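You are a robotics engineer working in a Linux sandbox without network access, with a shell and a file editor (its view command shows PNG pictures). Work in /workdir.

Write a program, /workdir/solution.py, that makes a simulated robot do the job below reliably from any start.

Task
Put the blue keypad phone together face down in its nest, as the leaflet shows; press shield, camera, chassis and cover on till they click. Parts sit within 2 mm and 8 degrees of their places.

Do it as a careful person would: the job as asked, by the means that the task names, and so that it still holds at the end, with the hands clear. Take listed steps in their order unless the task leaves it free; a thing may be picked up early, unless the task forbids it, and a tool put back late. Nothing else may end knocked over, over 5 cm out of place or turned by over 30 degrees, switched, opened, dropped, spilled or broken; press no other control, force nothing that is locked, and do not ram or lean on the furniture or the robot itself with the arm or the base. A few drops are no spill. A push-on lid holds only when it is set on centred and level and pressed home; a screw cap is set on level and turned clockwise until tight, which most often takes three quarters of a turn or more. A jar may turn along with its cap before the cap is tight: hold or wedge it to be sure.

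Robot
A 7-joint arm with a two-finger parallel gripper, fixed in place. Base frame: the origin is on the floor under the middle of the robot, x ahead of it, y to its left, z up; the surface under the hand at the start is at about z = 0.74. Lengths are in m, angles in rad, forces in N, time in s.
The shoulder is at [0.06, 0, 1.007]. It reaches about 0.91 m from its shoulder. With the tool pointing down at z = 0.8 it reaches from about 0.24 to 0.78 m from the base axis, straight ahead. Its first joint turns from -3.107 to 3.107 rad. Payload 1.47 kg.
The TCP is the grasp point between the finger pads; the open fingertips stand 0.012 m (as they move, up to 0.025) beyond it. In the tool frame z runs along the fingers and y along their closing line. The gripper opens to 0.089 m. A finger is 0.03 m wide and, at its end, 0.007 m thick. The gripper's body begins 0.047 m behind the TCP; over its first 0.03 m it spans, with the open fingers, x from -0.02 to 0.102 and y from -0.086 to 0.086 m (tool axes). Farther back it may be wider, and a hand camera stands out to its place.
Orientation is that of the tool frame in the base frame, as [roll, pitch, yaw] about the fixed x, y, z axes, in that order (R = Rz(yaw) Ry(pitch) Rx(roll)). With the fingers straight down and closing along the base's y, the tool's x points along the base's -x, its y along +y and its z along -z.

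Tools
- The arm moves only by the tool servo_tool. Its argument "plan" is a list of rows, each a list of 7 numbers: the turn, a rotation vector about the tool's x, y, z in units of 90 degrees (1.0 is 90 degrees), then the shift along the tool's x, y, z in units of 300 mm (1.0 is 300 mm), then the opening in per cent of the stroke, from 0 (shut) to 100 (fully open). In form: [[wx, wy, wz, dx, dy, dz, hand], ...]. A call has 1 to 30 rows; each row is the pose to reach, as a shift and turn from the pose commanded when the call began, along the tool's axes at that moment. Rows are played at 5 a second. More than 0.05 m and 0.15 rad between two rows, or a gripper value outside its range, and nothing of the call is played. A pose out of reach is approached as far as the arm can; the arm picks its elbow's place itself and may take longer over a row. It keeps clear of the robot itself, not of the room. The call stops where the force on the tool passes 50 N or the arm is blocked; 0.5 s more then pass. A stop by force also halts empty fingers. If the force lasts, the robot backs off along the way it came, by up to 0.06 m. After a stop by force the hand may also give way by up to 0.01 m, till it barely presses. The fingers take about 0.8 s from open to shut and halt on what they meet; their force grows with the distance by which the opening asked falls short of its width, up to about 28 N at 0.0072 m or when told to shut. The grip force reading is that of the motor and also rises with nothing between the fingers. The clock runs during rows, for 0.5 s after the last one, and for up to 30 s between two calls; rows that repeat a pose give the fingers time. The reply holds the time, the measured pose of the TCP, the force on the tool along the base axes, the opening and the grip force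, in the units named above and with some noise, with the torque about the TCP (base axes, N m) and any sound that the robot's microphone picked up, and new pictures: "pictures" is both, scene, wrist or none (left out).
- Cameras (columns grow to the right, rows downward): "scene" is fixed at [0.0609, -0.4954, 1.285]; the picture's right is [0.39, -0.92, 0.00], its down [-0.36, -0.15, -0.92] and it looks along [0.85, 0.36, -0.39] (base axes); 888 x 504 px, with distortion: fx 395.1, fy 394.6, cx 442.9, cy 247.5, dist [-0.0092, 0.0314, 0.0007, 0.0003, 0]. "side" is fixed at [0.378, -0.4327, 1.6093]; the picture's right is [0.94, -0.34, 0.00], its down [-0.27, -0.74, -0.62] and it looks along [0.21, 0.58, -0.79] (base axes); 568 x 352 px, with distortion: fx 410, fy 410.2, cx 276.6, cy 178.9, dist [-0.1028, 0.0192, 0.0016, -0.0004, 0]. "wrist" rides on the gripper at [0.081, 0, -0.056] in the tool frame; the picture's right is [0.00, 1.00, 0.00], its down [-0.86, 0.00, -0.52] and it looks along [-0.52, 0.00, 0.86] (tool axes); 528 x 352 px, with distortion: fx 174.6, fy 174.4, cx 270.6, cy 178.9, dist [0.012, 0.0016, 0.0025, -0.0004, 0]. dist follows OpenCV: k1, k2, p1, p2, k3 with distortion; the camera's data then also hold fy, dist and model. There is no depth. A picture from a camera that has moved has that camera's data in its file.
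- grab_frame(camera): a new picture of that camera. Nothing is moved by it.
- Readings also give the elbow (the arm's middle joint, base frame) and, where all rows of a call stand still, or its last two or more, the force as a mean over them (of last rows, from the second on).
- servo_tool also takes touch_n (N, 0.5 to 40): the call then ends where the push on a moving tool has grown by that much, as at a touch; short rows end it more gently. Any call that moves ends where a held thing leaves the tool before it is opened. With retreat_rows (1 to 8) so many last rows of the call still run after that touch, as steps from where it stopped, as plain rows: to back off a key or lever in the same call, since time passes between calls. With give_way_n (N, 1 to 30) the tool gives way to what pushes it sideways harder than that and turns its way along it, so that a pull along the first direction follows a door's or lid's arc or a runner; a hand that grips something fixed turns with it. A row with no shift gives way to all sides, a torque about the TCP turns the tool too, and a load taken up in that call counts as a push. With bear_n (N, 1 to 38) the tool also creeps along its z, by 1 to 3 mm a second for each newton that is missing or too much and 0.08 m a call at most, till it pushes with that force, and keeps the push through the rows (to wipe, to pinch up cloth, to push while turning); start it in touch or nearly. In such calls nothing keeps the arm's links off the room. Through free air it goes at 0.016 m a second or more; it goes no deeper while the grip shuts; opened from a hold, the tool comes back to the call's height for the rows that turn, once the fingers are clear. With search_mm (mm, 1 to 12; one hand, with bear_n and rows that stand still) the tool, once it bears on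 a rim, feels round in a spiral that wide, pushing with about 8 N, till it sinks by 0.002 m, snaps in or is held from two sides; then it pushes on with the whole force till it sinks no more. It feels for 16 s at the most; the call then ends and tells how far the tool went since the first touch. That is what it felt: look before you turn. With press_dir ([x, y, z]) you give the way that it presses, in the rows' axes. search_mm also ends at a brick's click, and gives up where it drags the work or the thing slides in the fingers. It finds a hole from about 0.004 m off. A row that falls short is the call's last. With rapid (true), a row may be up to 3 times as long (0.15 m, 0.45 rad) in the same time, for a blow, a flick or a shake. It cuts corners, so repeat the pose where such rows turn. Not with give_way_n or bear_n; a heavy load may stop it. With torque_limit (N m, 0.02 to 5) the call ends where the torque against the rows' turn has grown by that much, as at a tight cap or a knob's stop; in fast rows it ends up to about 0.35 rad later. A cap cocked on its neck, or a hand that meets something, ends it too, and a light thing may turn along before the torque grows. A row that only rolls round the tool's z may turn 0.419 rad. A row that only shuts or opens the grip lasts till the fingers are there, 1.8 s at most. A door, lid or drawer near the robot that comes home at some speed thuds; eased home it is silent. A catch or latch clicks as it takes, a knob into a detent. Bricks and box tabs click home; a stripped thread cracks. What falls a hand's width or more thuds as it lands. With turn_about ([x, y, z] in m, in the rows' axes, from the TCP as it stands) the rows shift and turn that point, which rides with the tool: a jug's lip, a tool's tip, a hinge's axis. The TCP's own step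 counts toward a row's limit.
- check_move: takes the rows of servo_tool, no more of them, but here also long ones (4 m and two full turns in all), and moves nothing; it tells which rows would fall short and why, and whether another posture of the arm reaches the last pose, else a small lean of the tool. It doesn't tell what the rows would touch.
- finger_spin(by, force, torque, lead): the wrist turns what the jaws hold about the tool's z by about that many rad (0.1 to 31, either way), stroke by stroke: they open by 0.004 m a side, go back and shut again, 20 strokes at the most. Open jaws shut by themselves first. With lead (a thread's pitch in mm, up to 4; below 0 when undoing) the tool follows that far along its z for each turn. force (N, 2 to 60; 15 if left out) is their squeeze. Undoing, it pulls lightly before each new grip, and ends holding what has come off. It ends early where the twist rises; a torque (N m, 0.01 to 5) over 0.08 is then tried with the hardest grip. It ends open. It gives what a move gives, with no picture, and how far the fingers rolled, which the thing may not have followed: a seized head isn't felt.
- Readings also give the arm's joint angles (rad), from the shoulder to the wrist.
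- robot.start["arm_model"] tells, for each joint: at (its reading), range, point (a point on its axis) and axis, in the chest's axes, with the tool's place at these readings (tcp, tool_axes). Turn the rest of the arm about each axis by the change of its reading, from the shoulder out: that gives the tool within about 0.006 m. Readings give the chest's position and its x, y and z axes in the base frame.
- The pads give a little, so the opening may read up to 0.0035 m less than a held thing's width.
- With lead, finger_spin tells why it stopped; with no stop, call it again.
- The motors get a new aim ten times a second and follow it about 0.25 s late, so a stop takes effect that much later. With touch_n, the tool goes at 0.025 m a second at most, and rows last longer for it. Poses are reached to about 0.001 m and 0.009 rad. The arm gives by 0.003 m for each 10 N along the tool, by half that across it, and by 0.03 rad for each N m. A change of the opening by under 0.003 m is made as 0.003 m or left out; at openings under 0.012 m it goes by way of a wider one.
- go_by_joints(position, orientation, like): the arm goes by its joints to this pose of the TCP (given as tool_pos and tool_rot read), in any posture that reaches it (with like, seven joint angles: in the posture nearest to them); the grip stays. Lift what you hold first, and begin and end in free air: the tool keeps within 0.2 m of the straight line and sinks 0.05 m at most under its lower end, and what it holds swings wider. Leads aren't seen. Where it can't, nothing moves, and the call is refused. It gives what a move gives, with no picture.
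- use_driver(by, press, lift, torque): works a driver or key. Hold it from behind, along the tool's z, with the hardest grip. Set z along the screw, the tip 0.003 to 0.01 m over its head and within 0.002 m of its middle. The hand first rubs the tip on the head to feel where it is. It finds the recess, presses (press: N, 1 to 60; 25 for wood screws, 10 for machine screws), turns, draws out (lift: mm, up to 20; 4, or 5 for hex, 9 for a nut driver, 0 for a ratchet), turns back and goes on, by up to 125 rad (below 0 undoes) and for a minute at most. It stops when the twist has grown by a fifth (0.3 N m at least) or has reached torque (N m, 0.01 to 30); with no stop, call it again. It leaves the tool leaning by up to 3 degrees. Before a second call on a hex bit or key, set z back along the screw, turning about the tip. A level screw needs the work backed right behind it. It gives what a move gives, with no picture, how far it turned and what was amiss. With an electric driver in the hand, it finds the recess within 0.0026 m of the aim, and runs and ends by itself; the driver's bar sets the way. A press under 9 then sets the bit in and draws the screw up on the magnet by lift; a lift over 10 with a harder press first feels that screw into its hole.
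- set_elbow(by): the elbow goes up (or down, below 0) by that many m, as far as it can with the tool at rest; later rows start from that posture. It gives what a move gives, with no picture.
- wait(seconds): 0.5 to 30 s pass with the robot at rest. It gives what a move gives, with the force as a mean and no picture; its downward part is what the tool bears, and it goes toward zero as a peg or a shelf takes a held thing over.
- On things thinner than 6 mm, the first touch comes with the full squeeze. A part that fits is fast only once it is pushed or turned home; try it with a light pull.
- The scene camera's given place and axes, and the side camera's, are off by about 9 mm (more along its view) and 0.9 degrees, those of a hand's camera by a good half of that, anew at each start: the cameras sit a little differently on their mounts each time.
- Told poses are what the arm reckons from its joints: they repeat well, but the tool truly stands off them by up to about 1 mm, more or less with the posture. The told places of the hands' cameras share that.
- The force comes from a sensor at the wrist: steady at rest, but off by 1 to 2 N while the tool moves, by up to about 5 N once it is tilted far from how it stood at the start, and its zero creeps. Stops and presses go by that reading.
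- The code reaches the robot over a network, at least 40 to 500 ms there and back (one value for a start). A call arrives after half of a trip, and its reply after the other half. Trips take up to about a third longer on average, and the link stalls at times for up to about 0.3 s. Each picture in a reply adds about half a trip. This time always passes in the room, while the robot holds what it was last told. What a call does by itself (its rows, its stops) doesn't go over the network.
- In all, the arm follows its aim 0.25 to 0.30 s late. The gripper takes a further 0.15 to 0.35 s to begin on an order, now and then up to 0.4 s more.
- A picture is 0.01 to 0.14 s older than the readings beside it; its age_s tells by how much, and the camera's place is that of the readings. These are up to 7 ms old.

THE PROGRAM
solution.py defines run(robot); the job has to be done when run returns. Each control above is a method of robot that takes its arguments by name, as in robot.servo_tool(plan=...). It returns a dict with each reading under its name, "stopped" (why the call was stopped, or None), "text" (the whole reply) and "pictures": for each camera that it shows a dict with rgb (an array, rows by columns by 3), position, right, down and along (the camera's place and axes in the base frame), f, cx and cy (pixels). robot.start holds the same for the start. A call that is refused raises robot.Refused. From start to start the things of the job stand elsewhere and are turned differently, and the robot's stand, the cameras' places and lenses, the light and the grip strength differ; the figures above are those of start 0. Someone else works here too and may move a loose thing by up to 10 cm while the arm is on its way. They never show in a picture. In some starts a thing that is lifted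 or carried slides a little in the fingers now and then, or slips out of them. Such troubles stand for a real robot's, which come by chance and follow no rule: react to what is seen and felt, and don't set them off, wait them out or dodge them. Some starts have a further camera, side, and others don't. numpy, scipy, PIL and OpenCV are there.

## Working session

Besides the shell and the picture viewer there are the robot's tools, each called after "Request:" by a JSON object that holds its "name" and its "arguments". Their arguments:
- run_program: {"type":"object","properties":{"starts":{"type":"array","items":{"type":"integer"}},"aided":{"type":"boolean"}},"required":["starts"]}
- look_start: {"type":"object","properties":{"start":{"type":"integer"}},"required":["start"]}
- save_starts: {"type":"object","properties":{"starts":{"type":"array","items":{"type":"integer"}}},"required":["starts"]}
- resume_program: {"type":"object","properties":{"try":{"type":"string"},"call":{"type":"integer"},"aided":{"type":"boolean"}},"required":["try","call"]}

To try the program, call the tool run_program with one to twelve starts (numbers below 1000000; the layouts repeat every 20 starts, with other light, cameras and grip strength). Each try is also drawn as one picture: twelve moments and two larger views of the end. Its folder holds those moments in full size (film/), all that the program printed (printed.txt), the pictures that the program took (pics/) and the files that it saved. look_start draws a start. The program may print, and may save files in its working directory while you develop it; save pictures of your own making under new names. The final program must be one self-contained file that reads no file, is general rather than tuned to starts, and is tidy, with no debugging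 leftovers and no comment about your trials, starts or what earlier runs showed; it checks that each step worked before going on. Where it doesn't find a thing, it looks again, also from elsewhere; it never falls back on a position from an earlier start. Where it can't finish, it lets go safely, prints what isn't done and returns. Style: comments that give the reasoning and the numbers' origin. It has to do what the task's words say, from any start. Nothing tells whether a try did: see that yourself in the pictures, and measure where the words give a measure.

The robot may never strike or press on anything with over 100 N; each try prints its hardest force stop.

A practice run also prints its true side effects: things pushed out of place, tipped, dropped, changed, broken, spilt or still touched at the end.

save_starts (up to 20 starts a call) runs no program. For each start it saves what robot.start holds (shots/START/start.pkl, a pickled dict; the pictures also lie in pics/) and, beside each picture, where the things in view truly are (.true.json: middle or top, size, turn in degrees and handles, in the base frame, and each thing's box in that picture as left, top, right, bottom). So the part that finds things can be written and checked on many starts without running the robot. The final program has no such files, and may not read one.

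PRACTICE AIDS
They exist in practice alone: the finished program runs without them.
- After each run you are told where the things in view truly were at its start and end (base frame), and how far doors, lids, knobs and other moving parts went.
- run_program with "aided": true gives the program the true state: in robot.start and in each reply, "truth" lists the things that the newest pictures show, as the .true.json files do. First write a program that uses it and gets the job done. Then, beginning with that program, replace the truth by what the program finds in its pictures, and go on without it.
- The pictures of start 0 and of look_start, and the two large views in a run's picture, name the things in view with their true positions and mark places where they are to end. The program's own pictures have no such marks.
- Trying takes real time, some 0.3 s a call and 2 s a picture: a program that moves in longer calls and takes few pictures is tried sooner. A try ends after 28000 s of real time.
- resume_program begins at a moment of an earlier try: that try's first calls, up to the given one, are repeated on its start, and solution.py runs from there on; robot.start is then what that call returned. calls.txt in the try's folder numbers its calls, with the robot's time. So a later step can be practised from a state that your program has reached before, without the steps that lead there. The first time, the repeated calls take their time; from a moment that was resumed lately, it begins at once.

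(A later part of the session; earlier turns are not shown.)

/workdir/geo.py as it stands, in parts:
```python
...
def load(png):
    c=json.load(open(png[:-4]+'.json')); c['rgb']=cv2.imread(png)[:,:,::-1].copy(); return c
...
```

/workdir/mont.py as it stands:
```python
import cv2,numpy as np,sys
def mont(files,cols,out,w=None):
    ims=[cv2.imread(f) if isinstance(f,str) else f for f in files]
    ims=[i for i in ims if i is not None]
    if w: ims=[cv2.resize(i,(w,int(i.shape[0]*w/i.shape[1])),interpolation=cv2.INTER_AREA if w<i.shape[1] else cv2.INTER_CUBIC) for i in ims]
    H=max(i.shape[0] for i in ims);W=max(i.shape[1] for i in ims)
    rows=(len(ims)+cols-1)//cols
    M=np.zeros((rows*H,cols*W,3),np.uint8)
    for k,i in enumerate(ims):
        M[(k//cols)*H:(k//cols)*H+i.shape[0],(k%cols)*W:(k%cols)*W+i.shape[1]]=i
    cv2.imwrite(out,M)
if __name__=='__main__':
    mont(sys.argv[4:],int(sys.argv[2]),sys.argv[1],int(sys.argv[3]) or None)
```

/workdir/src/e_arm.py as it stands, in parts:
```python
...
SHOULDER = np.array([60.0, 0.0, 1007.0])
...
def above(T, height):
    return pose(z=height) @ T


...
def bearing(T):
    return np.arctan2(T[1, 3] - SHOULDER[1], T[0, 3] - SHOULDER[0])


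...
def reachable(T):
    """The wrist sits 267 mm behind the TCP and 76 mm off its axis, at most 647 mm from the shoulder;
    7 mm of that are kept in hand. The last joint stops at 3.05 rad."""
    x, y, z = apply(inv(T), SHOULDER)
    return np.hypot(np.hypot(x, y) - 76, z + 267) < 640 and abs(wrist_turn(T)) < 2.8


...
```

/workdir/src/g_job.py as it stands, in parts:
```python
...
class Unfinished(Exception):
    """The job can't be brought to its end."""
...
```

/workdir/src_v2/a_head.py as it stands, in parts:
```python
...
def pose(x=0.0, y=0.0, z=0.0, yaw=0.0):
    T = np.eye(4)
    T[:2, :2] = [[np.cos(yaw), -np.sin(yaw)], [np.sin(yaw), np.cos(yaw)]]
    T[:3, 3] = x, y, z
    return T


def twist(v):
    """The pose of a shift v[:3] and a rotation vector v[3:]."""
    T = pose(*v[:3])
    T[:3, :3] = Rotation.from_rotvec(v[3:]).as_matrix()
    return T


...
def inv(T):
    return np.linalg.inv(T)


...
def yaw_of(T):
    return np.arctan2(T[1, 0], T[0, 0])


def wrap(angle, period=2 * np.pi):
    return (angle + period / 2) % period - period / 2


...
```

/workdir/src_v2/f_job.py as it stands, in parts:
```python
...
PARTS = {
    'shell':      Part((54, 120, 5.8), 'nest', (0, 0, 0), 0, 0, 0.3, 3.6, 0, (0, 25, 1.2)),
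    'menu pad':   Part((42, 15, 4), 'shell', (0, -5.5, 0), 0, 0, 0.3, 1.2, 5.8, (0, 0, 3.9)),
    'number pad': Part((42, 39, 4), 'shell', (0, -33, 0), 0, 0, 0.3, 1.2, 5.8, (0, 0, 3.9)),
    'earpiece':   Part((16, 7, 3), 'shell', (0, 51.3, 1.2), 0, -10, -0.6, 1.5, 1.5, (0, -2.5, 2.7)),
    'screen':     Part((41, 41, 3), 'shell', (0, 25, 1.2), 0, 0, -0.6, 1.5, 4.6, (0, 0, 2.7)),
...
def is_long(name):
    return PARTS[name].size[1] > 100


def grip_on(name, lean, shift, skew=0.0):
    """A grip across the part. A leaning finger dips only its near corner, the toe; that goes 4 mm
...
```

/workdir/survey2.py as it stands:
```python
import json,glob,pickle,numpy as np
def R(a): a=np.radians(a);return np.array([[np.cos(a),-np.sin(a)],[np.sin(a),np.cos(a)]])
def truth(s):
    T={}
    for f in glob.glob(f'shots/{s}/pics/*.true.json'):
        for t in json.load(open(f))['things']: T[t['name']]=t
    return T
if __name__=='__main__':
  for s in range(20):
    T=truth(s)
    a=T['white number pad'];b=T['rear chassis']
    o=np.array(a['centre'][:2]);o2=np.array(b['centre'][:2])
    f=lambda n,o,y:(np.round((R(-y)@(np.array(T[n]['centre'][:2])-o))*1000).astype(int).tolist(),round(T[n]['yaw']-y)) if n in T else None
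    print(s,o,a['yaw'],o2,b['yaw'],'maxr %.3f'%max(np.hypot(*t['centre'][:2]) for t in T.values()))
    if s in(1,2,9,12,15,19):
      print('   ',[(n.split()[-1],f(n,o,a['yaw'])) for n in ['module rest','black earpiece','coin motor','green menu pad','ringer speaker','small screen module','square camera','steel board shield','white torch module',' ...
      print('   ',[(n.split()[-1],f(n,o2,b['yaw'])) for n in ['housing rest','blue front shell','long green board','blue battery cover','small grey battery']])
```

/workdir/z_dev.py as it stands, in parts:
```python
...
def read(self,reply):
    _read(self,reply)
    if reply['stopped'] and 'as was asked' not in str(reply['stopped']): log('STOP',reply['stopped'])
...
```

```bash
cd /workdir && sed -n 1,290p src/g_job.py
```

```text
# ---------------------------------------------------------------------------------------------
# The job
# ---------------------------------------------------------------------------------------------

NEST_FLOOR = 754.0      # roughly, 14 mm over the table; it is then felt
REST, ON_MAT, ON_TABLE, ON_PHONE = -1.0, -11.0, -14.0, 6.0      # heights from the nest's floor
RESTS = [(-215, 40), (-215, -90), (215, -90), (215, 40)]        # viewpoints in the nest's frame

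Load = namedtuple('Load', 'grip held sight')    # the part's pose in the tool's frame, and as seen


class Unfinished(Exception):
    """The job can't be brought to its end."""


class Assembly:
    def __init__(self, robot):
        self.arm = Arm(robot)
        self.nest = pose(z=NEST_FLOOR)
        self.placed = {}        # poses of what sits in the nest
        self.spots = {}         # where each loose part was last seen
        self.load = None        # what the hand holds
        self.back = 125.0       # how far behind the nest's middle the table is known to be free
        self.pats = [0.0]       # how much higher than drawn the seated parts have felt

    # --- getting about

    def travel(self, T, opening=None, **options):
        """To T, crossing with the fingertips 7 mm over the finished phone, the highest thing here."""
        A, height = self.arm.aim, self.nest[2, 3] + 24
        stops = [raised(P, height) for P in (A, T) if raised(P, height)[2, 3] > P[2, 3] + 1]
        self.arm.go(*(stops if distance(A, T) > 8 else []), T, opening=opening, **options)

    def within_reach(self, T, point, most=0.3):
        """The tool pose T, tipped outward about `point` as far as the arm needs."""
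        pivot = pose(*point, yaw_of(self.nest))
        for tilt in np.arange(0, most + 0.01, 0.03):
            P = pivot @ twist([0, 0, 0, tilt, 0, 0]) @ inv(pivot) @ T
            if reachable(P):
                break
        return P

    def over(self, point, H, height):
        """The tool, turned like H, with its camera straight over `point` and its tips `height` up."""
        T = H.copy()
        T[:2, 3] = point[:2] - (T[:3, :3] @ (self.arm.mount @ self.arm.mount_error)[:3, 3])[:2]
        T[2, 3] = point[2]
        return raised(self.within_reach(raised(T, point[2] + height), point), point[2] + height)

    def roomy(self, T):
        """The camera's housing must clear the side wall, and the leaflet, which leans back by 25
        degrees."""
        housing = box((self.arm.mount[0, 3] + 25,), (-20, 20), (-47,))
        x, y, z = apply(inv(self.nest) @ T, housing).T
        return (y < self.back + 0.47 * (z - ON_TABLE)).all() and (x > -405).all()

    def top_view(self, name, T, grip, opening=None, ahead=0.0):
        """A picture from straight over a part, or over its seat. Taking both alike cancels most of
        what error is left in the camera's place. The lens sees only 14 degrees ahead of straight
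        down, so it goes toward a long part's far end. With no grip to go by, it looks outward."""
        H = T @ grip.tool if grip else hand(bearing(T), 0.3)
        ahead = max(ahead, PARTS[name].size[1] / 2 - 18 if grip else 0) * unit(yaw_of(H))
        level = max(T[2, 3], self.nest[2, 3] + REST)
        self.travel(self.over((*(T[:2, 3] + ahead), level), H, 26), opening)
        return self.arm.look(self.load.grip.width if self.load else 0)

    # --- the nest

    def find_nest(self):
        """Looks ahead and to both sides from close by the robot, where there is surely room. The
        nest's top end is the one away from the robot."""
        arm = self.arm
        arm.go_by_joints(pose(400, 60, 1020) @ hand(0.4, 0.75))
        for height in (1020, 1100):
            for heading in (0.4, 1.1, -0.3, 1.8, -1.0):
                arm.go(pose(400, 60, height) @ hand(heading, 0.75), opening=STROKE)
                view = arm.look(margin=6)
                T, f = self.sight_nest(view, pose(*(SHOULDER[:2] + 500 * unit(heading)), NEST_FLOOR), 500, np.pi)
                log('nest?', heading, f and (f.score, f.seen, f.pose))
                if f:
                    turn = 0 if T[:2, 1] @ unit(bearing(T)) > 0 else np.pi
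                    self.nest = pose(*f.pose[:2, 3], NEST_FLOOR, yaw_of(T) + turn)
                    return
        raise Unfinished('the nest is not in sight')

    @staticmethod
    def sight_nest(view, around, radius, turn):
        """The nest scores over 0.55, other things on the bench about 0.3 at most."""
        fits = [fit([view], NEST, T, TABLE, spread=(20, 20, 20, 1e-4, 1e-4, 0.3), coarse=4)
                for _, T in search(view, NEST, TABLE, around, radius, turn)]
        best = max(fits, key=lambda f: f.score * f.seen, default=None)
        return (best.pose, best) if best and best.score * best.seen > 0.43 else (None, None)

    def calibrate(self):
        """The hand camera sits up to 20 mm and a degree off its told place. Looks at the nest from
        all sides and a touch on its floor give that error and the nest's pose together."""
        arm, looks = self.arm, []
        for turn, lean, height, x, y in [(0, 0.3, 85, 0, 15), (0, 0.3, 70, 120, 10), (0, 0.3, 70, -120, 10),
                                         (1.4, 0, 45, -15, 0), (-1.4, 0, 45, 15, 0), (0, 0.45, 36, 0, 0),
                                         (0, 0, 35, 0, 60)]:
            self.travel(self.over(apply(self.nest, (x, y, 0)), self.nest @ hand(Q + turn, lean), height))
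            view = arm.look(margin=6)
            _, f = self.sight_nest(view, self.nest, 40, 0.15)
            if f:
                f = fit([view], NEST, f.pose, TABLE, spread=FREE, coarse=0)
                looks.append((view, f))
                self.adjust(looks, NEST_FLOOR)
            log('cal', f and (f.score, f.seen, f.pose))
        if len(looks) < 4:
            raise Unfinished('the nest is not seen well enough')
        floors = []
        for heading in (Q, 0):
            self.travel(above(self.nest, tip(0) + 8) @ hand(heading), opening=0)
            arm.grip(0)
            floors.append(arm.sound_height(16))
            arm.go(above(arm.aim, 8), step=4)
        if None in floors:
            raise Unfinished('no floor is felt in the nest')
        self.adjust(looks, np.mean(floors))
        log('X', D(np.eye(4), arm.mount_error), 'nest', self.nest, np.array(floors), 'res', np.array([np.linalg.norm(D(v.told @ arm.mount_error @ inv(v.camera) @ f.pose, self.nest)[:3]) for v, f in looks]))

    def adjust(self, looks, floor):
        """The camera's error and the nest's pose that agree best with the looks taken so far."""
        arm_noise = np.diag([0.15, 0.15, 0.15, 1e-3, 1e-3, 1e-3]) ** 2
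        terms = [(view.told, inv(view.camera) @ f.pose, np.linalg.cholesky(inv(inv(f.info) + arm_noise)).T)
                 for view, f in looks]
        scale = np.array([8, 8, 8, 0.015, 0.015, 0.015, 8, 8, 0.015])

        def misses(p):
            T = pose(p[6], p[7], floor, p[8])
            return np.concatenate([W @ untwist(inv(told @ twist(p[:6]) @ sight) @ T) for told, sight, W in terms]
                                  + [(p / scale)[:6]])

        guess = [*untwist(self.arm.mount_error), *self.nest[:2, 3], yaw_of(self.nest)]
        p = least_squares(misses, guess, loss='soft_l1', f_scale=2, x_scale=scale).x
        self.arm.mount_error = twist(p[:6])
        self.nest = pose(p[6], p[7], floor, p[8])

    # --- finding parts

    def look_round(self, points, height):
        """Pictures from over the given points of the nest's frame."""
        views = []
        for x, y in points:
            self.travel(self.over(apply(self.nest, (x, y, 0)), self.nest @ hand(Q, 0.3), height), STROKE)
            views.append(self.arm.look())
        return views

    def scene(self, name, T):
        """The ground's colour at T, and the other things there."""
        if distance(T, self.nest) > 100:
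            return MAT if T[2, 3] > self.nest[2, 3] + ON_MAT - 1.5 else TABLE, []
        return TABLE, [(NEST, self.nest)] + [(seated(n), P) for n, P in self.placed.items() if n != name]

    def likeliest(self, name, views, yaw, turn, levels):
        """Places where the part may lie, the best first."""
        found = []
        for view in views:
            for level in levels:
                around = pose(*view.camera[:2, 3], self.nest[2, 3] + level, yaw)
                radius = 1.2 * (view.camera[2, 3] - around[2, 3])
                ground = {ON_TABLE: TABLE, ON_PHONE: GREEN}.get(level, MAT)
                found += [(score, T, view) for score, T in
                          search(view, DRAWINGS[name], ground, around, radius, min(turn, TURN_SEEN.get(name, turn)))
                          if level != ON_PHONE or distance(T, self.nest) < 70]
        fits = [fit([view], DRAWINGS[name], T, *self.scene(name, T), spread=spread_for(name, FLAT), coarse=1.5)
                for _, T, view in sorted(found, key=lambda c: -c[0])[:2 + 2 * len(levels)]]
        fits.sort(key=lambda f: -f.score * f.seen)
        log('  likeliest', name, [(round(f.score * f.seen, 2), *apply(inv(self.nest), f.pose[:3, 3]).round()) for f in fits[:3]], truth(name))
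        return [f.pose for f in fits[:3]]

    def survey(self):
        """Finds the parts on their rests left and right of the nest. The leaflet stands at least
        70 mm behind the last row of them. The round motor is taken to lie like its neighbours."""
        views = self.look_round(RESTS, 42)
        for name in PARTS:
            yaw = yaw_of(self.spots['camera'] if name == 'motor' else self.nest) + (Q if name == 'cover' else 0)
            self.spots[name] = (self.likeliest(name, views, yaw, 0.5, [REST]) or [self.nest])[0]
        rows = [(inv(self.nest) @ self.spots[name])[1, 3] for name in ('number pad', 'screen', 'battery', 'cover')]
        self.back = max(self.back, max(rows) + 70)

    def guesses(self, name):
        """Where to look for a part: where it was, round that, and then all over the station."""
        last = self.spots[name]
        yield last
        x, y = np.clip((inv(self.nest) @ last)[:2, 3], (-300, -300), (400, self.back - 70))
        station = RESTS[:2] + [(0, 40), (0, -90)] + RESTS[2:]
        for points, height in (([(x, y)], 42), (station, 42), (station, 110)):
            views = self.look_round(points, height)
            yield from self.likeliest(name, views, yaw_of(last), np.pi, [REST, ON_MAT, ON_TABLE, ON_PHONE])

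    def locate(self, name):
        """The part's pose, and a picture from over it. True parts score 0.55 or more."""
        solids = DRAWINGS[name]
        for T in self.guesses(name):
            grip = self.plan_grip(name, T)
            x, y = (inv(self.nest) @ T)[:2, 3]
            if x < -370 or y > self.back - 40:
                continue
            view = self.top_view(name, T, grip, min(STROKE, PARTS[name].size[0] + 14))
            ground, others = self.scene(name, T)
            near = [P for _, P in search(view, solids, ground, T, 12, min(0.3, TURN_SEEN.get(name, 1)), 1)]
            f = max((fit([view], solids, P, ground, others, spread_for(name, FLAT)) for P in [T, *near]),
                    key=lambda f: f.score * f.seen)
            log('==', name, f.score, f.seen, f.pose, truth(name))
            show(f'{name}_a', [view], [(solids, f.pose)])
            if f.score * f.seen > 0.48:
                self.spots[name] = f.pose
                return f.pose, view
        raise Unfinished(f'the {name} is not in sight')

    def seat(self, name):
        return self.placed.get(PARTS[name].carrier, self.nest) @ pose(*PARTS[name].seat)

    def seat_view(self, name, grip, opening=None):
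        """Over the phone's bare lower end the picture would hold too little to go by, so it is
        taken no farther down than 20 mm from the middle."""
        return self.top_view(name, self.seat(name), grip, opening, -20 - PARTS[name].seat[1])

    def follow(self, name, view, extra=()):
        """Follows the phone, which shifts in its nest: first as a whole, then the part's carrier."""
        carrier = PARTS[name].carrier
        if carrier == 'nest':
            return
        shell, whole = self.placed['shell'], []
        for n, P in self.placed.items():
            M = inv(shell) @ P
            whole += [s._replace(outlines=[o @ M[:2, :2].T + M[:2, 3] for o in s.outlines],
                                 z0=s.z0 + M[2, 3], z1=s.z1 + M[2, 3]) for s in seated(n)]
        f = fit([view], whole, shell, TABLE, [(NEST, self.nest), *extra], (1, 1, 1e-3, 1e-4, 1e-4, 0.01), 1.5)
        log('  whole', f.score, f.seen, D(shell, f.pose)[[0, 1, 5]])
        if f.score < 0.3:
            raise Hitch('the phone does not look as it should')
        self.placed = {n: f.pose @ inv(shell) @ P for n, P in self.placed.items()}
        T = self.placed[carrier]
        ground, others = self.scene(carrier, T)
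        f = fit([view], seated(carrier), T, ground, [*others, *extra], (0.3, 0.3, 1e-3, 1e-4, 1e-4, 0.003), 0)
        log('  carrier', f.score, f.seen, D(T, f.pose)[[0, 1, 5]], 'in nest', D(self.nest, f.pose)[[0, 1, 5]])
        for n, P in self.placed.items():
            if n == carrier or PARTS[n].carrier == carrier != 'shell':
                self.placed[n] = f.pose @ inv(T) @ P

    # --- picking and placing

    def hand_at_seat(self, name, held):
        """A hand that is turned sideways gains no reach by leaning. It may tip, part and all, by
        up to 7 degrees: 1 mm across these small parts."""
        seat = self.seat(name)
        return self.within_reach(seat @ inv(held), seat[:3, 3], 0.12 if PARTS[name].turn else 0)

    def plan_grip(self, name, T, skews=(0.0,)):
        """The most upright and central grip that the arm reaches both at T and at the seat."""
        part = PARTS[name]
        options = []
        for lean in (0, 0.15, 0.25, 0.35, 0.45, 0.55):
            shifts = (0, -10, -20) if is_long(name) else (0,) if lean else (part.shift, -10)
            options += [(lean + abs(shift) / 150 + abs(skew), lean, shift, skew)
                        for shift in shifts for skew in skews]
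        for _, lean, shift, skew in sorted(options):
            grip = grip_on(name, lean, shift, skew)
            if all(reachable(P) and self.roomy(P) for P in (T @ grip.tool, self.hand_at_seat(name, inv(grip.tool)))):
                log('grip', name, lean, shift, skew)
                return grip
        return None

    def close_on(self, name, T, grip, top):
        """Brings the open fingers round the part, if a second look shows it still there. That look
        also gives its height, where it is off its rest. Gives the part's pose."""
        arm, part, solids = self.arm, PARTS[name], DRAWINGS[name]
        self.travel(above(T @ grip.tool, 12), min(STROKE, grip.width + 12), step=12)
        slant = arm.look()
        f = fit([top, slant], solids, T, *self.scene(name, T), spread_for(name, LEVEL))
        score = compare(slant, solids, f.pose, *self.scene(name, T), 0.7)[2]
        log('  located', f.score, score, D(T, f.pose), truth(name))
        show(f'{name}_b', [slant], [(solids, f.pose)])
        if score < 0.25:
            raise Hitch(f'the {name} is not where it was')
        if np.linalg.norm(f.pose[:3, 3] - T[:3, 3]) > 1.8:
            T = self.spots[name] = f.pose
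        goal = T @ grip.tool
        arm.go(above(goal, 5), step=8)
        if arm.feel(5, force=3, step=1.7):
            # Off its rest the fingers meet the ground, and grip what stands over that.
            goal = above(goal, arm.tool[2, 3] - goal[2, 3] + 0.3)
            log('  !! ground', toe_height(goal, grip.width) - T[2, 3])
            if toe_height(goal, grip.width) > T[2, 3] + part.size[2] - 0.5:
                raise Hitch(f'the fingers do not get round the {name}')
        arm.land(goal, 0.45, 5)
        return T
```

```bash
cd /workdir && sed -n 290,530p src/g_job.py
```

```text
        return T

    def swing(self, name, T, top):
        """A long part that lies across the arm's way is out of reach for a square grip. Taken
        askew, it is turned on its rails till it points within 35 degrees of the robot."""
        arm = self.arm
        off = wrap(bearing(T) - yaw_of(T) - Q, np.pi)
        grip = self.plan_grip(name, T, np.sign(off) * np.arange(0.1, 0.65, 0.1))
        if grip is None:
            raise Unfinished(f'the {name} is out of reach')
        T = self.close_on(name, T, grip, top)
        arm.grip(PARTS[name].size[0] - SQUEEZE)
        log('  skew grip', np.degrees(off), arm.opening, arm.reply['grip_force'], arm.force)
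        # The closing fingers have squared the part already; the hand turns it the rest of the way.
        skew = wrap(yaw_of(grip.tool) - Q)
        rest = np.sign(off) * max(abs(off) - 0.6 - abs(skew), 0)
        tool = inv(T) @ arm.aim
        arm.go(T @ pose(yaw=rest) @ tool, step=3)
        arm.grip(min(STROKE, grip.width + 12))
        arm.go(above(arm.aim, 15), step=5)
        view = arm.look()
        for _, P in search(view, DRAWINGS[name], MAT, T @ pose(yaw=skew + rest), 30, 0.8, 1):
            self.spots[name] = P
        log('  swung', np.degrees(skew), np.degrees(rest), self.spots[name], truth(name))

    def pick(self, name, T, grip, top):
        arm = self.arm
        T = self.close_on(name, T, grip, top)
        arm.grip(grip.width - SQUEEZE)
        log('  gripped', arm.opening, arm.reply['grip_force'], arm.force, arm.miss(T @ grip.tool, 50))
        if not arm.holds() or arm.opening > grip.width + 2:
            raise Hitch(f'the {name} is not gripped as it should be')
        view = arm.look(grip.width, 0.5)
        # The pads centre the part and square it; along them it stays where it lay.
        x, _, z, _, pitch, _ = untwist(inv(T @ grip.tool) @ view.tool)
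        held = inv(grip.tool @ twist([x, 0, z, 0, pitch, 0]))
        f = self.sight_load(name, view, Load(grip, held, held), 0.5)
        log('  in grip', f.score, D(view.tool @ held, f.pose), truth(name), view.tool @ held)
        show(f'{name}_c', [view], [(DRAWINGS[name], f.pose)])
        self.load = Load(grip, held, inv(view.tool) @ f.pose)
        arm.go(above(arm.aim, 8), step=3)

    def sight_load(self, name, view, load, across):
        """Fits the held part, which can move along the pads but hardly across them."""
        spread = [across, across, 1e-3, 1e-4, 1e-4, across / 50]
        spread[0 if PARTS[name].turn else 1] = 6
        T = view.tool @ load.sight
        return fit([view], gripped(name, load.grip), T, *self.scene(name, T), spread)

    def check_load(self, name, view):
        """Corrects for a slide in the fingers. Small, dark parts are seen only to about 1 mm."""
        grip, held, sight = self.load
        f = self.sight_load(name, view, self.load, 0.1)
        slide = inv(view.tool @ sight) @ f.pose
        log('  carried', f.score, D(np.eye(4), slide), self.arm.opening, self.arm.reply['grip_force'], truth(name), view.tool @ held)
        show(f'{name}_d', [view], [(DRAWINGS[name], f.pose)])
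        if np.linalg.norm(slide[:2, 3]) > 1.6:
            log('  !! slide')
            self.load = Load(grip, held @ slide, sight @ slide)

    def place(self, name):
        """The fingers reach below most parts, so those are let go just over their fence. Those that
        the fingers can follow all the way are set down."""
        arm, part, grip = self.arm, PARTS[name], self.load.grip
        self.check_load(name, self.seat_view(name, grip))
        goal, seat = self.hand_at_seat(name, self.load.held), self.seat(name)[2, 3]
        foot = apply(goal @ self.load.held, corners_of(DRAWINGS[name][:1]) * (1, 1, 0))[:, 2].min()
        lift = 0.7 + seat + max(part.rim - foot, part.deck - toe_height(goal, grip.width))
        self.travel(above(goal, lift + 4), step=20)
        ok = arm.land(above(goal, lift), 0.2, max(part.size) / 2)
        log('  hover', ok, arm.miss(goal, max(part.size) / 2), arm.force)
        if not arm.holds():
            raise Hitch(f'the {name} slipped out')
        v2 = arm.look(grip.width, 0.5)
        log('  before release', truth(name), v2.tool @ self.load.held)
        show(f'{name}_e', [v2], [(DRAWINGS[name], v2.tool @ self.load.sight)])
        if part.deck == 0:
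            arm.feel(lift + 1, step=0.8)
            log('  touch', arm.miss(goal, 60), arm.force)
        # Fingers that leave at speed fling a light part, so they first only take off their squeeze.
        arm.grip(grip.width + 0.6)
        self.load, self.spots[name] = None, self.seat(name)
        arm.grip(grip.width + 5)
        arm.go(above(arm.aim, 8), step=3)

    # --- seating

    def inspect(self, name, grip):
        """Where the part lies, measured against its carrier in one picture."""
        solids = seated(name)
        view = self.seat_view(name, grip)
        T = above(self.seat(name), PROUD if name in PUSH_FITS else 0)
        ground, others = self.scene(name, T)
        f = fit([view], solids, T, ground, others, spread_for(name, FLAT), 1.5)
        if f.score < 0.6:
            near = [fit([view], solids, P, ground, others, spread_for(name, FLAT), 1.5) for _, P in
                    search(view, DRAWINGS[name], GREEN, T, 10, min(0.3, TURN_SEEN.get(name, 1)), 2)]
            f = max([f, *near], key=lambda f: f.score)
        show(f'{name}_f', [view], [(solids, f.pose)])
        if f.score < 0.4:
            raise Hitch(f'the {name} is not seen in its seat')
        if not is_long(name):
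            self.follow(name, view, [(solids, f.pose)])
        log('  RESULT', f.score, D(self.seat(name), f.pose)[[0, 1, 5]], misfit(name, self.seat(name), f.pose), truth(name))
        self.spots[name] = above(f.pose, self.seat(name)[2, 3] - f.pose[2, 3])
        return self.spots[name]

    def pat(self, name, T):
        """Sets the shut fingers on the part at T; gives how much higher it stands than when home.
        Fingers that have to tip for reach are set down by their lower edge."""
        arm, point = self.arm, T @ pose(*PARTS[name].pat)
        heading, half = (Q, FINGER) if name == 'camera' else (0, 7)
        P = point @ pose(z=tip(0)) @ hand(heading)
        if not reachable(P):
            P = self.within_reach(point @ pose(0, half - 2, tip(0)) @ hand(heading), point[:3, 3])
        self.travel(above(P, 9), 0)
        arm.grip(0)
        arm.land(above(P, 4), 0.5, 1)
        height = arm.sound_height(8)
        if height is None:
            raise Hitch(f'the {name} is not felt in its seat')
        log('  PAT', height - point[2, 3], np.median(self.pats), arm.force)
        return height - point[2, 3]

    def rub(self, name, T):
        """Draws a part that rides on its fence toward its seat under the fingers. The fence stops
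        it, so the fingers go 1 mm farther, which the arm's play takes up."""
        arm, seat = self.arm, self.seat(name)
        shift, turn = seat[:3, 3] - T[:3, 3], wrap(yaw_of(seat) - yaw_of(T))
        shift *= 1 + 1 / max(np.linalg.norm(shift), 0.3)
        log('  !! rub', shift, np.degrees(turn))
        arm.play([pose(*(t * shift)) @ T @ pose(yaw=t * turn) @ inv(T) @ arm.aim
                  for t in (*np.linspace(0, 1, 8), 1, 1)], bear_n=3)
        arm.aim = arm.tool

    def press(self, name):
        """Presses harder step by step till the click. The arm gives outward under load and would
        drag the part, so each step also eases off the sideways force."""
        arm = self.arm
        heard, z, last = arm.clicks, arm.tool[2, 3], 3
        for force in (8, 13, 18, 23, 28, 33, 38):
            side = 0.15 * arm.force[:2] - 0.07 * (force - last) * unit(bearing(arm.aim))
            arm.play([pose(*(side * k / 3)) @ arm.aim for k in (1, 2, 3, 3)],
                     bear_n=force, press_dir=(-arm.aim[2, :3]).tolist())
            last = force
            log('  press', force, arm.tool[2, 3] - z, arm.force)
            if arm.clicks > heard:
                break
        arm.aim = arm.tool
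        log('  CLICK', arm.clicks > heard)

    def settle(self, name, grip, clicks):
        """Looks and feels that the part is in its seat, and clicks it home if it is a push fit. A
        fence leaves a part 0.8 mm of play and holds it 1.3 mm up if it rides on it."""
        arm = self.arm
        for attempt in range(4):
            T = self.inspect(name, grip)
            off = misfit(name, self.seat(name), T)
            if off > 6:
                raise Hitch(f'the {name} lies beside its seat')
            proud = PROUD if name in PUSH_FITS and arm.clicks == clicks else 0
            height = self.pat(name, T) - proud
            if height < np.median(self.pats) - 2:
                raise Hitch(f'the {name} is not felt in its seat')
            home = height < np.median(self.pats) + 0.8 and off < (1.3, 1.6, 1.9, 1.9)[attempt]
            if not home:
                self.rub(name, T)
            elif proud:
                self.press(name)
            arm.go(above(arm.aim, 8), step=3)
            if home and (name not in PUSH_FITS or arm.clicks > clicks):
                self.placed[name] = T
                self.pats.append(height)
                return
        raise Hitch(f'the {name} does not go home')

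    # --- the steps in order

    def back_off(self, name):
        """After a hitch: straight up, and on with the part if it is still in the hand."""
        arm = self.arm
        if self.load and not arm.holds():
            T = arm.tool @ self.load.held
            self.load, self.spots[name] = None, pose(*T[:2, 3], self.nest[2, 3] + REST, yaw_of(T))
        if not self.load and arm.holds():
            arm.grip(min(STROKE, arm.opening + 8))
        arm.aim = arm.tool
        arm.play(arm.line(arm.aim, above(arm.aim, 12), 3))

    def install(self, name):
        clicks = self.arm.clicks
        for _ in range(8):
            try:
                if self.load is None:
                    grip = self.plan_grip(name, self.spots[name]) or grip_on(name, 0, 0)
                    if name != 'shell' and distance(self.spots[name], self.nest) > 100:
                        self.follow(name, self.seat_view(name, grip, 60))
                    T, top = self.locate(name)
                    if misfit(name, self.seat(name), T) > 2.5:
                        grip = self.plan_grip(name, T)
                        if grip is None:
                            self.swing(name, T, top)
                            continue
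                        self.pick(name, T, grip, top)
                if self.load:
                    grip = self.load.grip
                    self.place(name)
                return self.settle(name, grip, clicks)
            except Hitch as why:
                print(f'{name}: {why}; trying again')
                log('  !! Hitch', why, truth(name))
                self.back_off(name)
        raise Unfinished(f'the {name} would not go into its seat')

    def run(self):
        self.find_nest()
        self.calibrate()
        self.survey()
        for name in PARTS:
            self.install(name)

    def withdraw(self):
        """Lets go just over what lies under the hand, and goes up and back toward the robot."""
        arm = self.arm
        arm.aim = arm.tool
        if arm.holds():
            arm.feel(45, step=3)
            arm.grip(min(STROKE, arm.opening + 8))
        up = above(arm.aim, 50)
        if arm.play(arm.line(arm.aim, up, 10)):
            arm.play(arm.line(up, pose(*(-60 * unit(bearing(up))), 50) @ up, 20))


def run(robot):
    job = Assembly(robot)
    try:
        job.run()
    except (Unfinished, Hitch, robot.Refused) as why:
        print(f'Not done: {why}. Still to be fitted:', ', '.join(n for n in PARTS if n not in job.placed))
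    job.withdraw()
```

```bash
cd /workdir && cat z_dev.py sm.sh t6.py dev2.py build.py
```

```text
import pickle,time
np.set_printoptions(linewidth=250,suppress=True,precision=2,legacy='1.25')
def fmt(a):
    if isinstance(a,np.ndarray) and a.shape==(4,4):
        return '[%.2f %.2f %.2f %.2f°]'%(*a[:3,3],np.degrees(yaw_of(a)))
    if isinstance(a,(float,np.floating)): return '%.2f'%a
    if isinstance(a,tuple): return '('+' '.join(map(fmt,a))+')'
    return str(a)
NC=[0]
LOGF=open('log.txt','w')
def log(*a): print('#%d'%NC[0],*map(fmt,a),file=LOGF,flush=True)
def D(A,B): return untwist(inv(A)@B)*[1,1,1,57.3,57.3,57.3]
NAMES={'shell':'blue front shell','number pad':'white number pad','menu pad':'green menu pad','screen':'small screen module','earpiece':'black earpiece','board':'long green board','camera':'square camera','shield':'steel board shield','motor':'coin motor','torch':'white torch module','SIM':'yellow sim card','speaker':'ringer speaker','chassis':'rear chassis','battery':'small grey battery','cover':'blue battery cover'}
TRUTH={}
def truth(n):
    t=TRUTH.get(NAMES[n])
    return '' if t is None else 'TRUE %s yaw %s tilt %s z %s'%([round(1000*c) for c in t['centre'][:2]],t.get('yaw'),t.get('tilt'),[round(1000*c) for c in t.get('foot_top_z',[])])
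def sounds(r):
    return [l for l in r['text'].split('\n') if not l.split(':')[0] in ('time','tool_pos','tool_rot','contact_force','moment','opening','grip_force','joint angles','elbow','chest position','chest axes','mean force',"joints allow a turn about the tool's z of",'truth') and len(l)<300]
def show(tag,views,things):
    ims=[]
    for v in views:
        uv=v.project(things[0][1],corners_of(things[0][0]));h,w=v.clear.shape
        u0,v0=np.clip(uv.min(0)-22,0,(w,h)).astype(int);u1,v1=np.clip(uv.max(0)+22,0,(w,h)).astype(int)
        if min(u1-u0,v1-v0)<8: continue
        fine,_=draw(v,things,(u0,v0,u1,v1))
        im=cv2.resize(v.rgb[v0:v1,u0:u1],None,fx=FINE,fy=FINE,interpolation=cv2.INTER_CUBIC)
        im=(255*np.clip(im/255*1.2,0,1)**0.65).astype(np.uint8)[:,:,::-1].copy()
        e=(fine!=np.roll(fine,1,0))|(fine!=np.roll(fine,1,1));im[e]=im[e]//2+np.array((127,0,127),np.uint8)
        c=cv2.resize(v.clear[v0:v1,u0:u1],None,fx=FINE,fy=FINE,interpolation=cv2.INTER_NEAREST);im[(c!=np.roll(c,1,0))|(c!=np.roll(c,1,1))]=(0,255,255)
        ims.append(im)
    for k,im in enumerate(ims): cv2.imwrite('ov_%03d_%s%d.jpg'%(NC[0],tag.replace(' ','-'),k),im,[1,92])
_read=Arm.read
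def read(self,reply):
    _read(self,reply)
    if reply['stopped'] and 'as was asked' not in str(reply['stopped']): log('STOP',reply['stopped'])
Arm.read=read
VIEWS=[]
_look=Arm.look
def look(self,*a,**k):
    v=_look(self,*a,**k)
    VIEWS.append(dict(call=NC[0],pic=LAST[0],tool=v.tool,X=self.mount_error,opening=self.opening,args=(a,k),mount=self.mount))
    return v
Arm.look=look
LAST=[None]
JOB=[None];SEEN={};NOW=[None]
def monitor(ts):
    j=JOB[0]
    if j is None: return
    by={t['name']:t for t in ts}
    sh=TRUTH.get(NAMES['shell'])
    for n,full in NAMES.items():
        t=by.get(full)
        if t is None or n==NOW[0] and j.load: continue
        p=np.array(t['centre'])*1000
        if n in j.placed and n!='shell':
            if NAMES['shell'] not in by: continue
            p=apply(inv(pose(*(np.array(sh['centre'][:2])*1000),754,np.radians(sh['yaw']))),p);key=n+'*'
        else: key=n
        cur=np.r_[p,t.get('tilt',0)]
        if key in SEEN and np.abs(cur-SEEN[key]).max()>1.8 and n!=NOW[0]: log('  !! MOVED',key,SEEN[key],'->',cur);SEEN[key]=cur
        if key not in SEEN or n==NOW[0]: SEEN[key]=cur
class Spy:
    def __init__(s,r): s._r=r; s.start=r.start; s.Refused=r.Refused
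    def __getattr__(s,n):
        f=getattr(s._r,n)
        def g(**k):
            NC[0]+=1; o=f(**k)
            if n=='grab_frame': LAST[0]=o['pictures'][k['camera']]
            if n!='grab_frame' and [l for l in sounds(o) if not l.startswith('stopped')]: log('   TEXT',[l for l in sounds(o) if not l.startswith('stopped')])
            for t in o.get('truth') or []: TRUTH[t['name']]=t
            if n=='grab_frame': monitor(o.get('truth') or [])
            return o
        return g
_install=Assembly.install
STATES={}
def install(self,name):
    a=self.arm
    STATES[name]=dict(call=NC[0],job={k:pickle.loads(pickle.dumps(v)) for k,v in self.__dict__.items() if k!='arm'},arm={k:getattr(a,k) for k in ('aim','asked','mount','mount_error')})
    log('#### INSTALL',name,'t=%d cpu=%d'%(a.reply.get('time',0),time.process_time()))
    JOB[0]=self;NOW[0]=name
    return _install(self,name)
Assembly.install=install
_run=run
def run(robot):
    try: _run(Spy(robot))
    finally: log('END',' '.join('%s%s'%(k,v.round().astype(int).tolist()) for k,v in SEEN.items() if k[-1]=='*').replace(' ',''));pickle.dump(VIEWS,open('views.pkl','wb'));pickle.dump(STATES,open('states.pkl','wb'))
#!/bin/bash
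# condensed log
grep -E 'INSTALL|RESULT|PAT|CLICK|STOP|whole|carrier [0-9]|touch|X \[|Hitch|swung|skew|TEXT|!!' runs/$1/log.txt | cut -c1-${2:-130}
from dev2 import *
import dev2
from survey2 import truth as TR
import z_names
N=pickle.load(open('nests.pkl','rb'))
got=[]
dev2.log=lambda *a: got.append(a)
for s in range(20):
    Tr=TR(s);j=Assembly.__new__(Assembly);j.nest=above(N[s],1);j.placed={};j.arm=types.SimpleNamespace(mount=pose(86,0,-65),mount_error=np.eye(4))
    Ts={n:pose(*(np.array(Tr[f]['centre'][:2])*1000),753,np.radians(Tr[f]['yaw'])) for n,f in z_names.NAMES.items() if f in Tr}
    j.back=max(125,70+max(apply(inv(j.nest),Ts[n][:3,3])[1] for n in ('number pad','screen','battery','cover') if n in Ts))
    out=[]
    for n,T in Ts.items():
        g=j.plan_grip(n,T)
        if g is None:
            off=wrap(bearing(T)-yaw_of(T)-Q,np.pi);g=j.plan_grip(n,T,np.sign(off)*np.arange(.1,.65,.1))
            out.append(('SWING',n,round(np.degrees(off)),g and np.round(got[-1][2:],2).tolist()))
            if g:
                sk=got[-1][4];g=j.plan_grip(n,T@pose(yaw=sk+np.sign(off)*max(0,abs(off)-.6-abs(sk))));out.append(g and got[-1][2:4])
        elif got[-1][2:4]!=(0,PARTS[n].shift): out.append((n,*got[-1][2:4]))
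    print(s,round(j.back),round(np.linalg.norm(j.nest[:2,3]-SHOULDER[:2])),str(out).replace("'",""))
import pickle,glob,sys,time,types
for f in sorted(glob.glob('/workdir/src/[a-y]_*.py')): exec(open(f).read())
from mont import mont
np.set_printoptions(linewidth=200,suppress=True,precision=2,legacy='1.25')
def P(a): return '[%.2f %.2f %.2f %.2f°]'%(*a[:3,3],np.degrees(yaw_of(a)))
def D(A,B): return untwist(inv(A)@B)*[1,1,1,57.3,57.3,57.3]
_c={}
def recs(run):
    if run not in _c: _c[run]={r['call']:r for r in pickle.load(open((glob.glob(f'/workdir/runs/{run}/views.pkl')+glob.glob(f'/workdir/runs/{run}*/views.pkl'))[0],'rb'))}
    return _c[run]
def V(run,call,X=None,**kw):
    r=recs(run)[call]
    a=Arm.__new__(Arm); a.robot=types.SimpleNamespace(grab_frame=lambda camera:{'pictures':{'wrist':r['pic']}})
    a.mount=r['mount'];a.mount_error=r['X'] if X is None else X;a.opening=r['opening'];a.tool=r['tool']
    return a.look(*r['args'][0],**{**r['args'][1],**kw})
def overlay(v,things,m=22,z=4,gain=1.2,full=False):
    uv=v.project(things[0][1],corners_of(things[0][0]));h,w=v.clear.shape
    u0,v0=np.clip(uv.min(0)-m,0,(w,h)).astype(int);u1,v1=np.clip(uv.max(0)+m,0,(w,h)).astype(int)
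    if full: u0,v0,u1,v1=0,0,w,h
    fine,_=draw(v,things,(u0,v0,u1,v1))
    im=cv2.resize(v.rgb[v0:v1,u0:u1],None,fx=FINE,fy=FINE,interpolation=cv2.INTER_CUBIC)
    im=(255*np.clip(im/255*gain,0,1)**0.65).astype(np.uint8)[:,:,::-1].copy()
    e=(fine!=np.roll(fine,1,0))|(fine!=np.roll(fine,1,1));im[e]=im[e]//2+np.array((127,0,127),np.uint8)
    c=cv2.resize(v.clear[v0:v1,u0:u1],None,fx=FINE,fy=FINE,interpolation=cv2.INTER_NEAREST);im[(c!=np.roll(c,1,0))|(c!=np.roll(c,1,1))]=(0,255,255)
    return im if z==FINE else cv2.resize(im,None,fx=z/FINE,fy=z/FINE,interpolation=cv2.INTER_AREA)
def gridded(v,T,size,scale=0.15,step=10,gain=1.2,gam=0.6):
    w,h=(int(round(s/scale)) for s in size)
    tp=np.array([[scale,0,-scale*(w-1)/2],[0,-scale,scale*(h-1)/2],[0,0,0],[0,0,1]])
    H=v.K@(inv(v.camera)@T)[:3]@tp
    im=cv2.warpPerspective(v.rgb,H,(w,h),flags=cv2.INTER_CUBIC|cv2.WARP_INVERSE_MAP)
    im=np.clip(255*np.clip(im/255*gain,0,1)**gam,0,255).astype(np.uint8)[:,:,::-1].copy()
    if step:
      for x in np.arange(-200,200,step):
        for y in np.arange(-200,200,step):
            u,vv=int(round((w-1)/2+x/scale)),int(round((h-1)/2-y/scale))
            if 0<=u<w and 0<=vv<h: cv2.drawMarker(im,(u,vv),(255,0,255) if x or y else (0,255,255),cv2.MARKER_CROSS,5 if x and y else 11)
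    return im
def row(ims,out='/tmp/m.png',maxw=1800):
    rows=[[]];x=0
    for i in ims:
        if x+i.shape[1]>maxw and rows[-1]: rows.append([]);x=0
        rows[-1].append(i);x+=i.shape[1]+4
    R=[]
    for r in rows:
        H=max(i.shape[0] for i in r);R.append(np.hstack([cv2.copyMakeBorder(i,0,H-i.shape[0]+4,0,4,0) for i in r]))
    W=max(r.shape[1] for r in R)
    cv2.imwrite(out,np.vstack([cv2.copyMakeBorder(r,0,0,0,W-r.shape[1],0) for r in R]))
def tag(im,t): 
    im=im.copy();cv2.putText(im,t,(3,14),0,0.5,(0,0,0),3);cv2.putText(im,t,(3,14),0,0.5,(0,255,0),1);return im
def log(*a): print(*[P(x) if isinstance(x,np.ndarray) and x.shape==(4,4) else (round(x,2) if isinstance(x,float) else x) for x in a])
def show(*a): pass
def truth(n): return ''
def ST(run,name):
    s=pickle.load(open(f'/workdir/runs/{run}/states.pkl','rb'))[name]
    j=Assembly.__new__(Assembly);j.__dict__.update(s['job']);j.arm=types.SimpleNamespace(**s['arm']);j.call=s['call'];return j
import glob,sys
fs=sorted(glob.glob('/workdir/src/[a-y]_*.py'))
fs+=['/workdir/'+a for a in sys.argv[1:]]
open('/workdir/solution.py','w').write('\n'.join(open(f).read().rstrip('\n')+'\n' for f in fs))
compile(open('/workdir/solution.py').read(),'s','exec');print('built',fs)
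```

```bash
cd /workdir && cat > t12.py <<'E'
from dev2 import *
N=pickle.load(open('nests.pkl','rb'))
for s in range(20):
    nest=above(N[s],1);out=[]
    for n in ('motor','torch'):
        seat=nest@pose(0,0,4.2)@pose(*PARTS[n].seat)
        g=grip_on(n,0,-7)
        for tilt in np.arange(0,.5,.01):
            pv=pose(*seat[:3,3],yaw_of(nest));Pp=pv@twist([0,0,0,tilt,0,0])@inv(pv)@seat@g.tool
            if reachable(Pp): break
        out.append(round(tilt,2))
    print(s,round(np.linalg.norm(nest[:2,3]-SHOULDER[:2])),round(np.degrees(wrap(yaw_of(nest)+Q-bearing(nest)))),out)
E
python t12.py; ls runs; grep -E "nest|X " runs/014_start19/log.txt | head
```

```text
0 600 -10 [0.0, 0.0]
1 650 -3 [0.0, 0.0]
2 618 -12 [0.0, 0.0]
3 597 -11 [0.0, 0.0]
4 676 -11 [0.05, 0.02]
5 577 -5 [0.0, 0.0]
6 647 -8 [0.0, 0.0]
7 642 1 [0.0, 0.0]
8 576 0 [0.0, 0.0]
9 593 10 [0.0, 0.0]
10 576 5 [0.0, 0.0]
11 593 5 [0.0, 0.0]
12 668 -12 [0.02, 0.0]
13 589 0 [0.0, 0.0]
14 574 0 [0.0, 0.0]
15 634 1 [0.0, 0.0]
16 643 -8 [0.0, 0.0]
17 640 1 [0.0, 0.0]
18 581 -7 [0.0, 0.0]
19 708 -7 [0.15, 0.13]
002_start1
003_start8
004_start8
005_start8
006_start8
007_start14
008_start14
009_start14
010_start14
011_start14
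012_start14
013_start1
013_start14
014_start15
014_start19
014_start2
014_start7
#3 nest? 0.40 (0.49 1.00 [488.74 539.49 754.00 -45.48°])
#5 nest? 1.10 (0.54 1.00 [491.58 540.88 754.00 -44.90°])
#7 nest? -0.30 (0.29 1.00 [781.47 187.29 754.00 44.82°])
#9 nest? 1.80 (0.21 1.00 [1.20 429.54 754.00 44.57°])
#11 nest? -1.00 (0.23 1.00 [587.61 -418.25 754.00 -140.07°])
```

```bash
cd /workdir && python - <<'E'
p='src/g_job.py';s=open(p).read()
s=s.replace("""up to 7 degrees: 1 mm across these small parts.\"\"\"""","""up to 12 degrees: 2 mm across these small parts.\"\"\"""")
s=s.replace("0.12 if PARTS[name].turn else 0)","0.21 if PARTS[name].turn else 0)")
s=s.replace("""        if grip is None:
            raise Unfinished(f'the {name} is out of reach')""","""        if grip is None or not is_long(name):
            raise Unfinished(f'the {name} is out of reach')""")
open(p,'w').write(s)
E
python t6.py; python build.py z_dev.py
```

```text
0 164 600 [(battery, 0, -10), (cover, 0.55, -20)]
1 162 650 [(number pad, 0.25, 0), (screen, 0.25, 0), (shield, 0.25, 0), (battery, 0.15, 0), (SWING, cover, -59, [0.55, -10.0, -0.1]), (0.35, -10)]
2 125 618 [(shield, 0, -10)]
3 151 597 [(number pad, 0, -10), (shield, 0.25, 0), (cover, 0.35, 0)]
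4 125 676 [(earpiece, 0.15, 0), (shield, 0.15, 0), (battery, 0.15, 0), (SWING, cover, -64, [0.45, 0.0, -0.2]), (0.35, 0)]
5 188 577 [(number pad, 0, -10), (screen, 0, -10), (shield, 0, -10), (cover, 0, -20)]
6 143 647 [(board, 0.15, -10), (shield, 0.15, 0), (cover, 0.45, 0)]
7 196 642 [(number pad, 0.25, 0), (screen, 0.15, 0), (shield, 0.25, 0), (battery, 0.35, 0), (SWING, cover, -76, [0.55, 0.0, -0.6]), (0.45, -10)]
8 125 576 []
9 125 593 [(shield, 0.25, 0)]
10 125 576 []
11 125 593 []
12 125 668 [(battery, 0.25, 0), (SWING, cover, -63, [0.55, 0.0, -0.3]), (0.45, 0)]
13 165 589 [(cover, 0.15, -10)]
14 125 574 [(shield, 0.25, 0)]
15 196 634 [(number pad, 0, -10), (shield, 0.25, 0), (battery, 0.35, 0), (SWING, cover, -72, [0.55, 0.0, -0.6]), (0.45, -10)]
16 161 643 [(board, 0, -10), (battery, 0.25, 0), (SWING, cover, -66, [0.55, -10.0, -0.5]), (0.55, 0)]
17 125 640 [(number pad, 0.15, 0), (shield, 0.25, 0), (cover, 0.25, -20)]
18 154 581 [(cover, 0, -20)]
19 125 708 [(screen, 0.15, 0), (earpiece, 0.25, 0), (camera, 0.25, 0), (shield, 0.15, 0), (cover, 0.35, -10)]
built ['/workdir/src/a_head.py', '/workdir/src/b_shapes.py', '/workdir/src/c_parts.py', '/workdir/src/d_vision.py', '/workdir/src/e_arm.py', '/workdir/src/f_parts.py', '/workdir/src/g_job.py', '/workdir/z_dev.py']
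```

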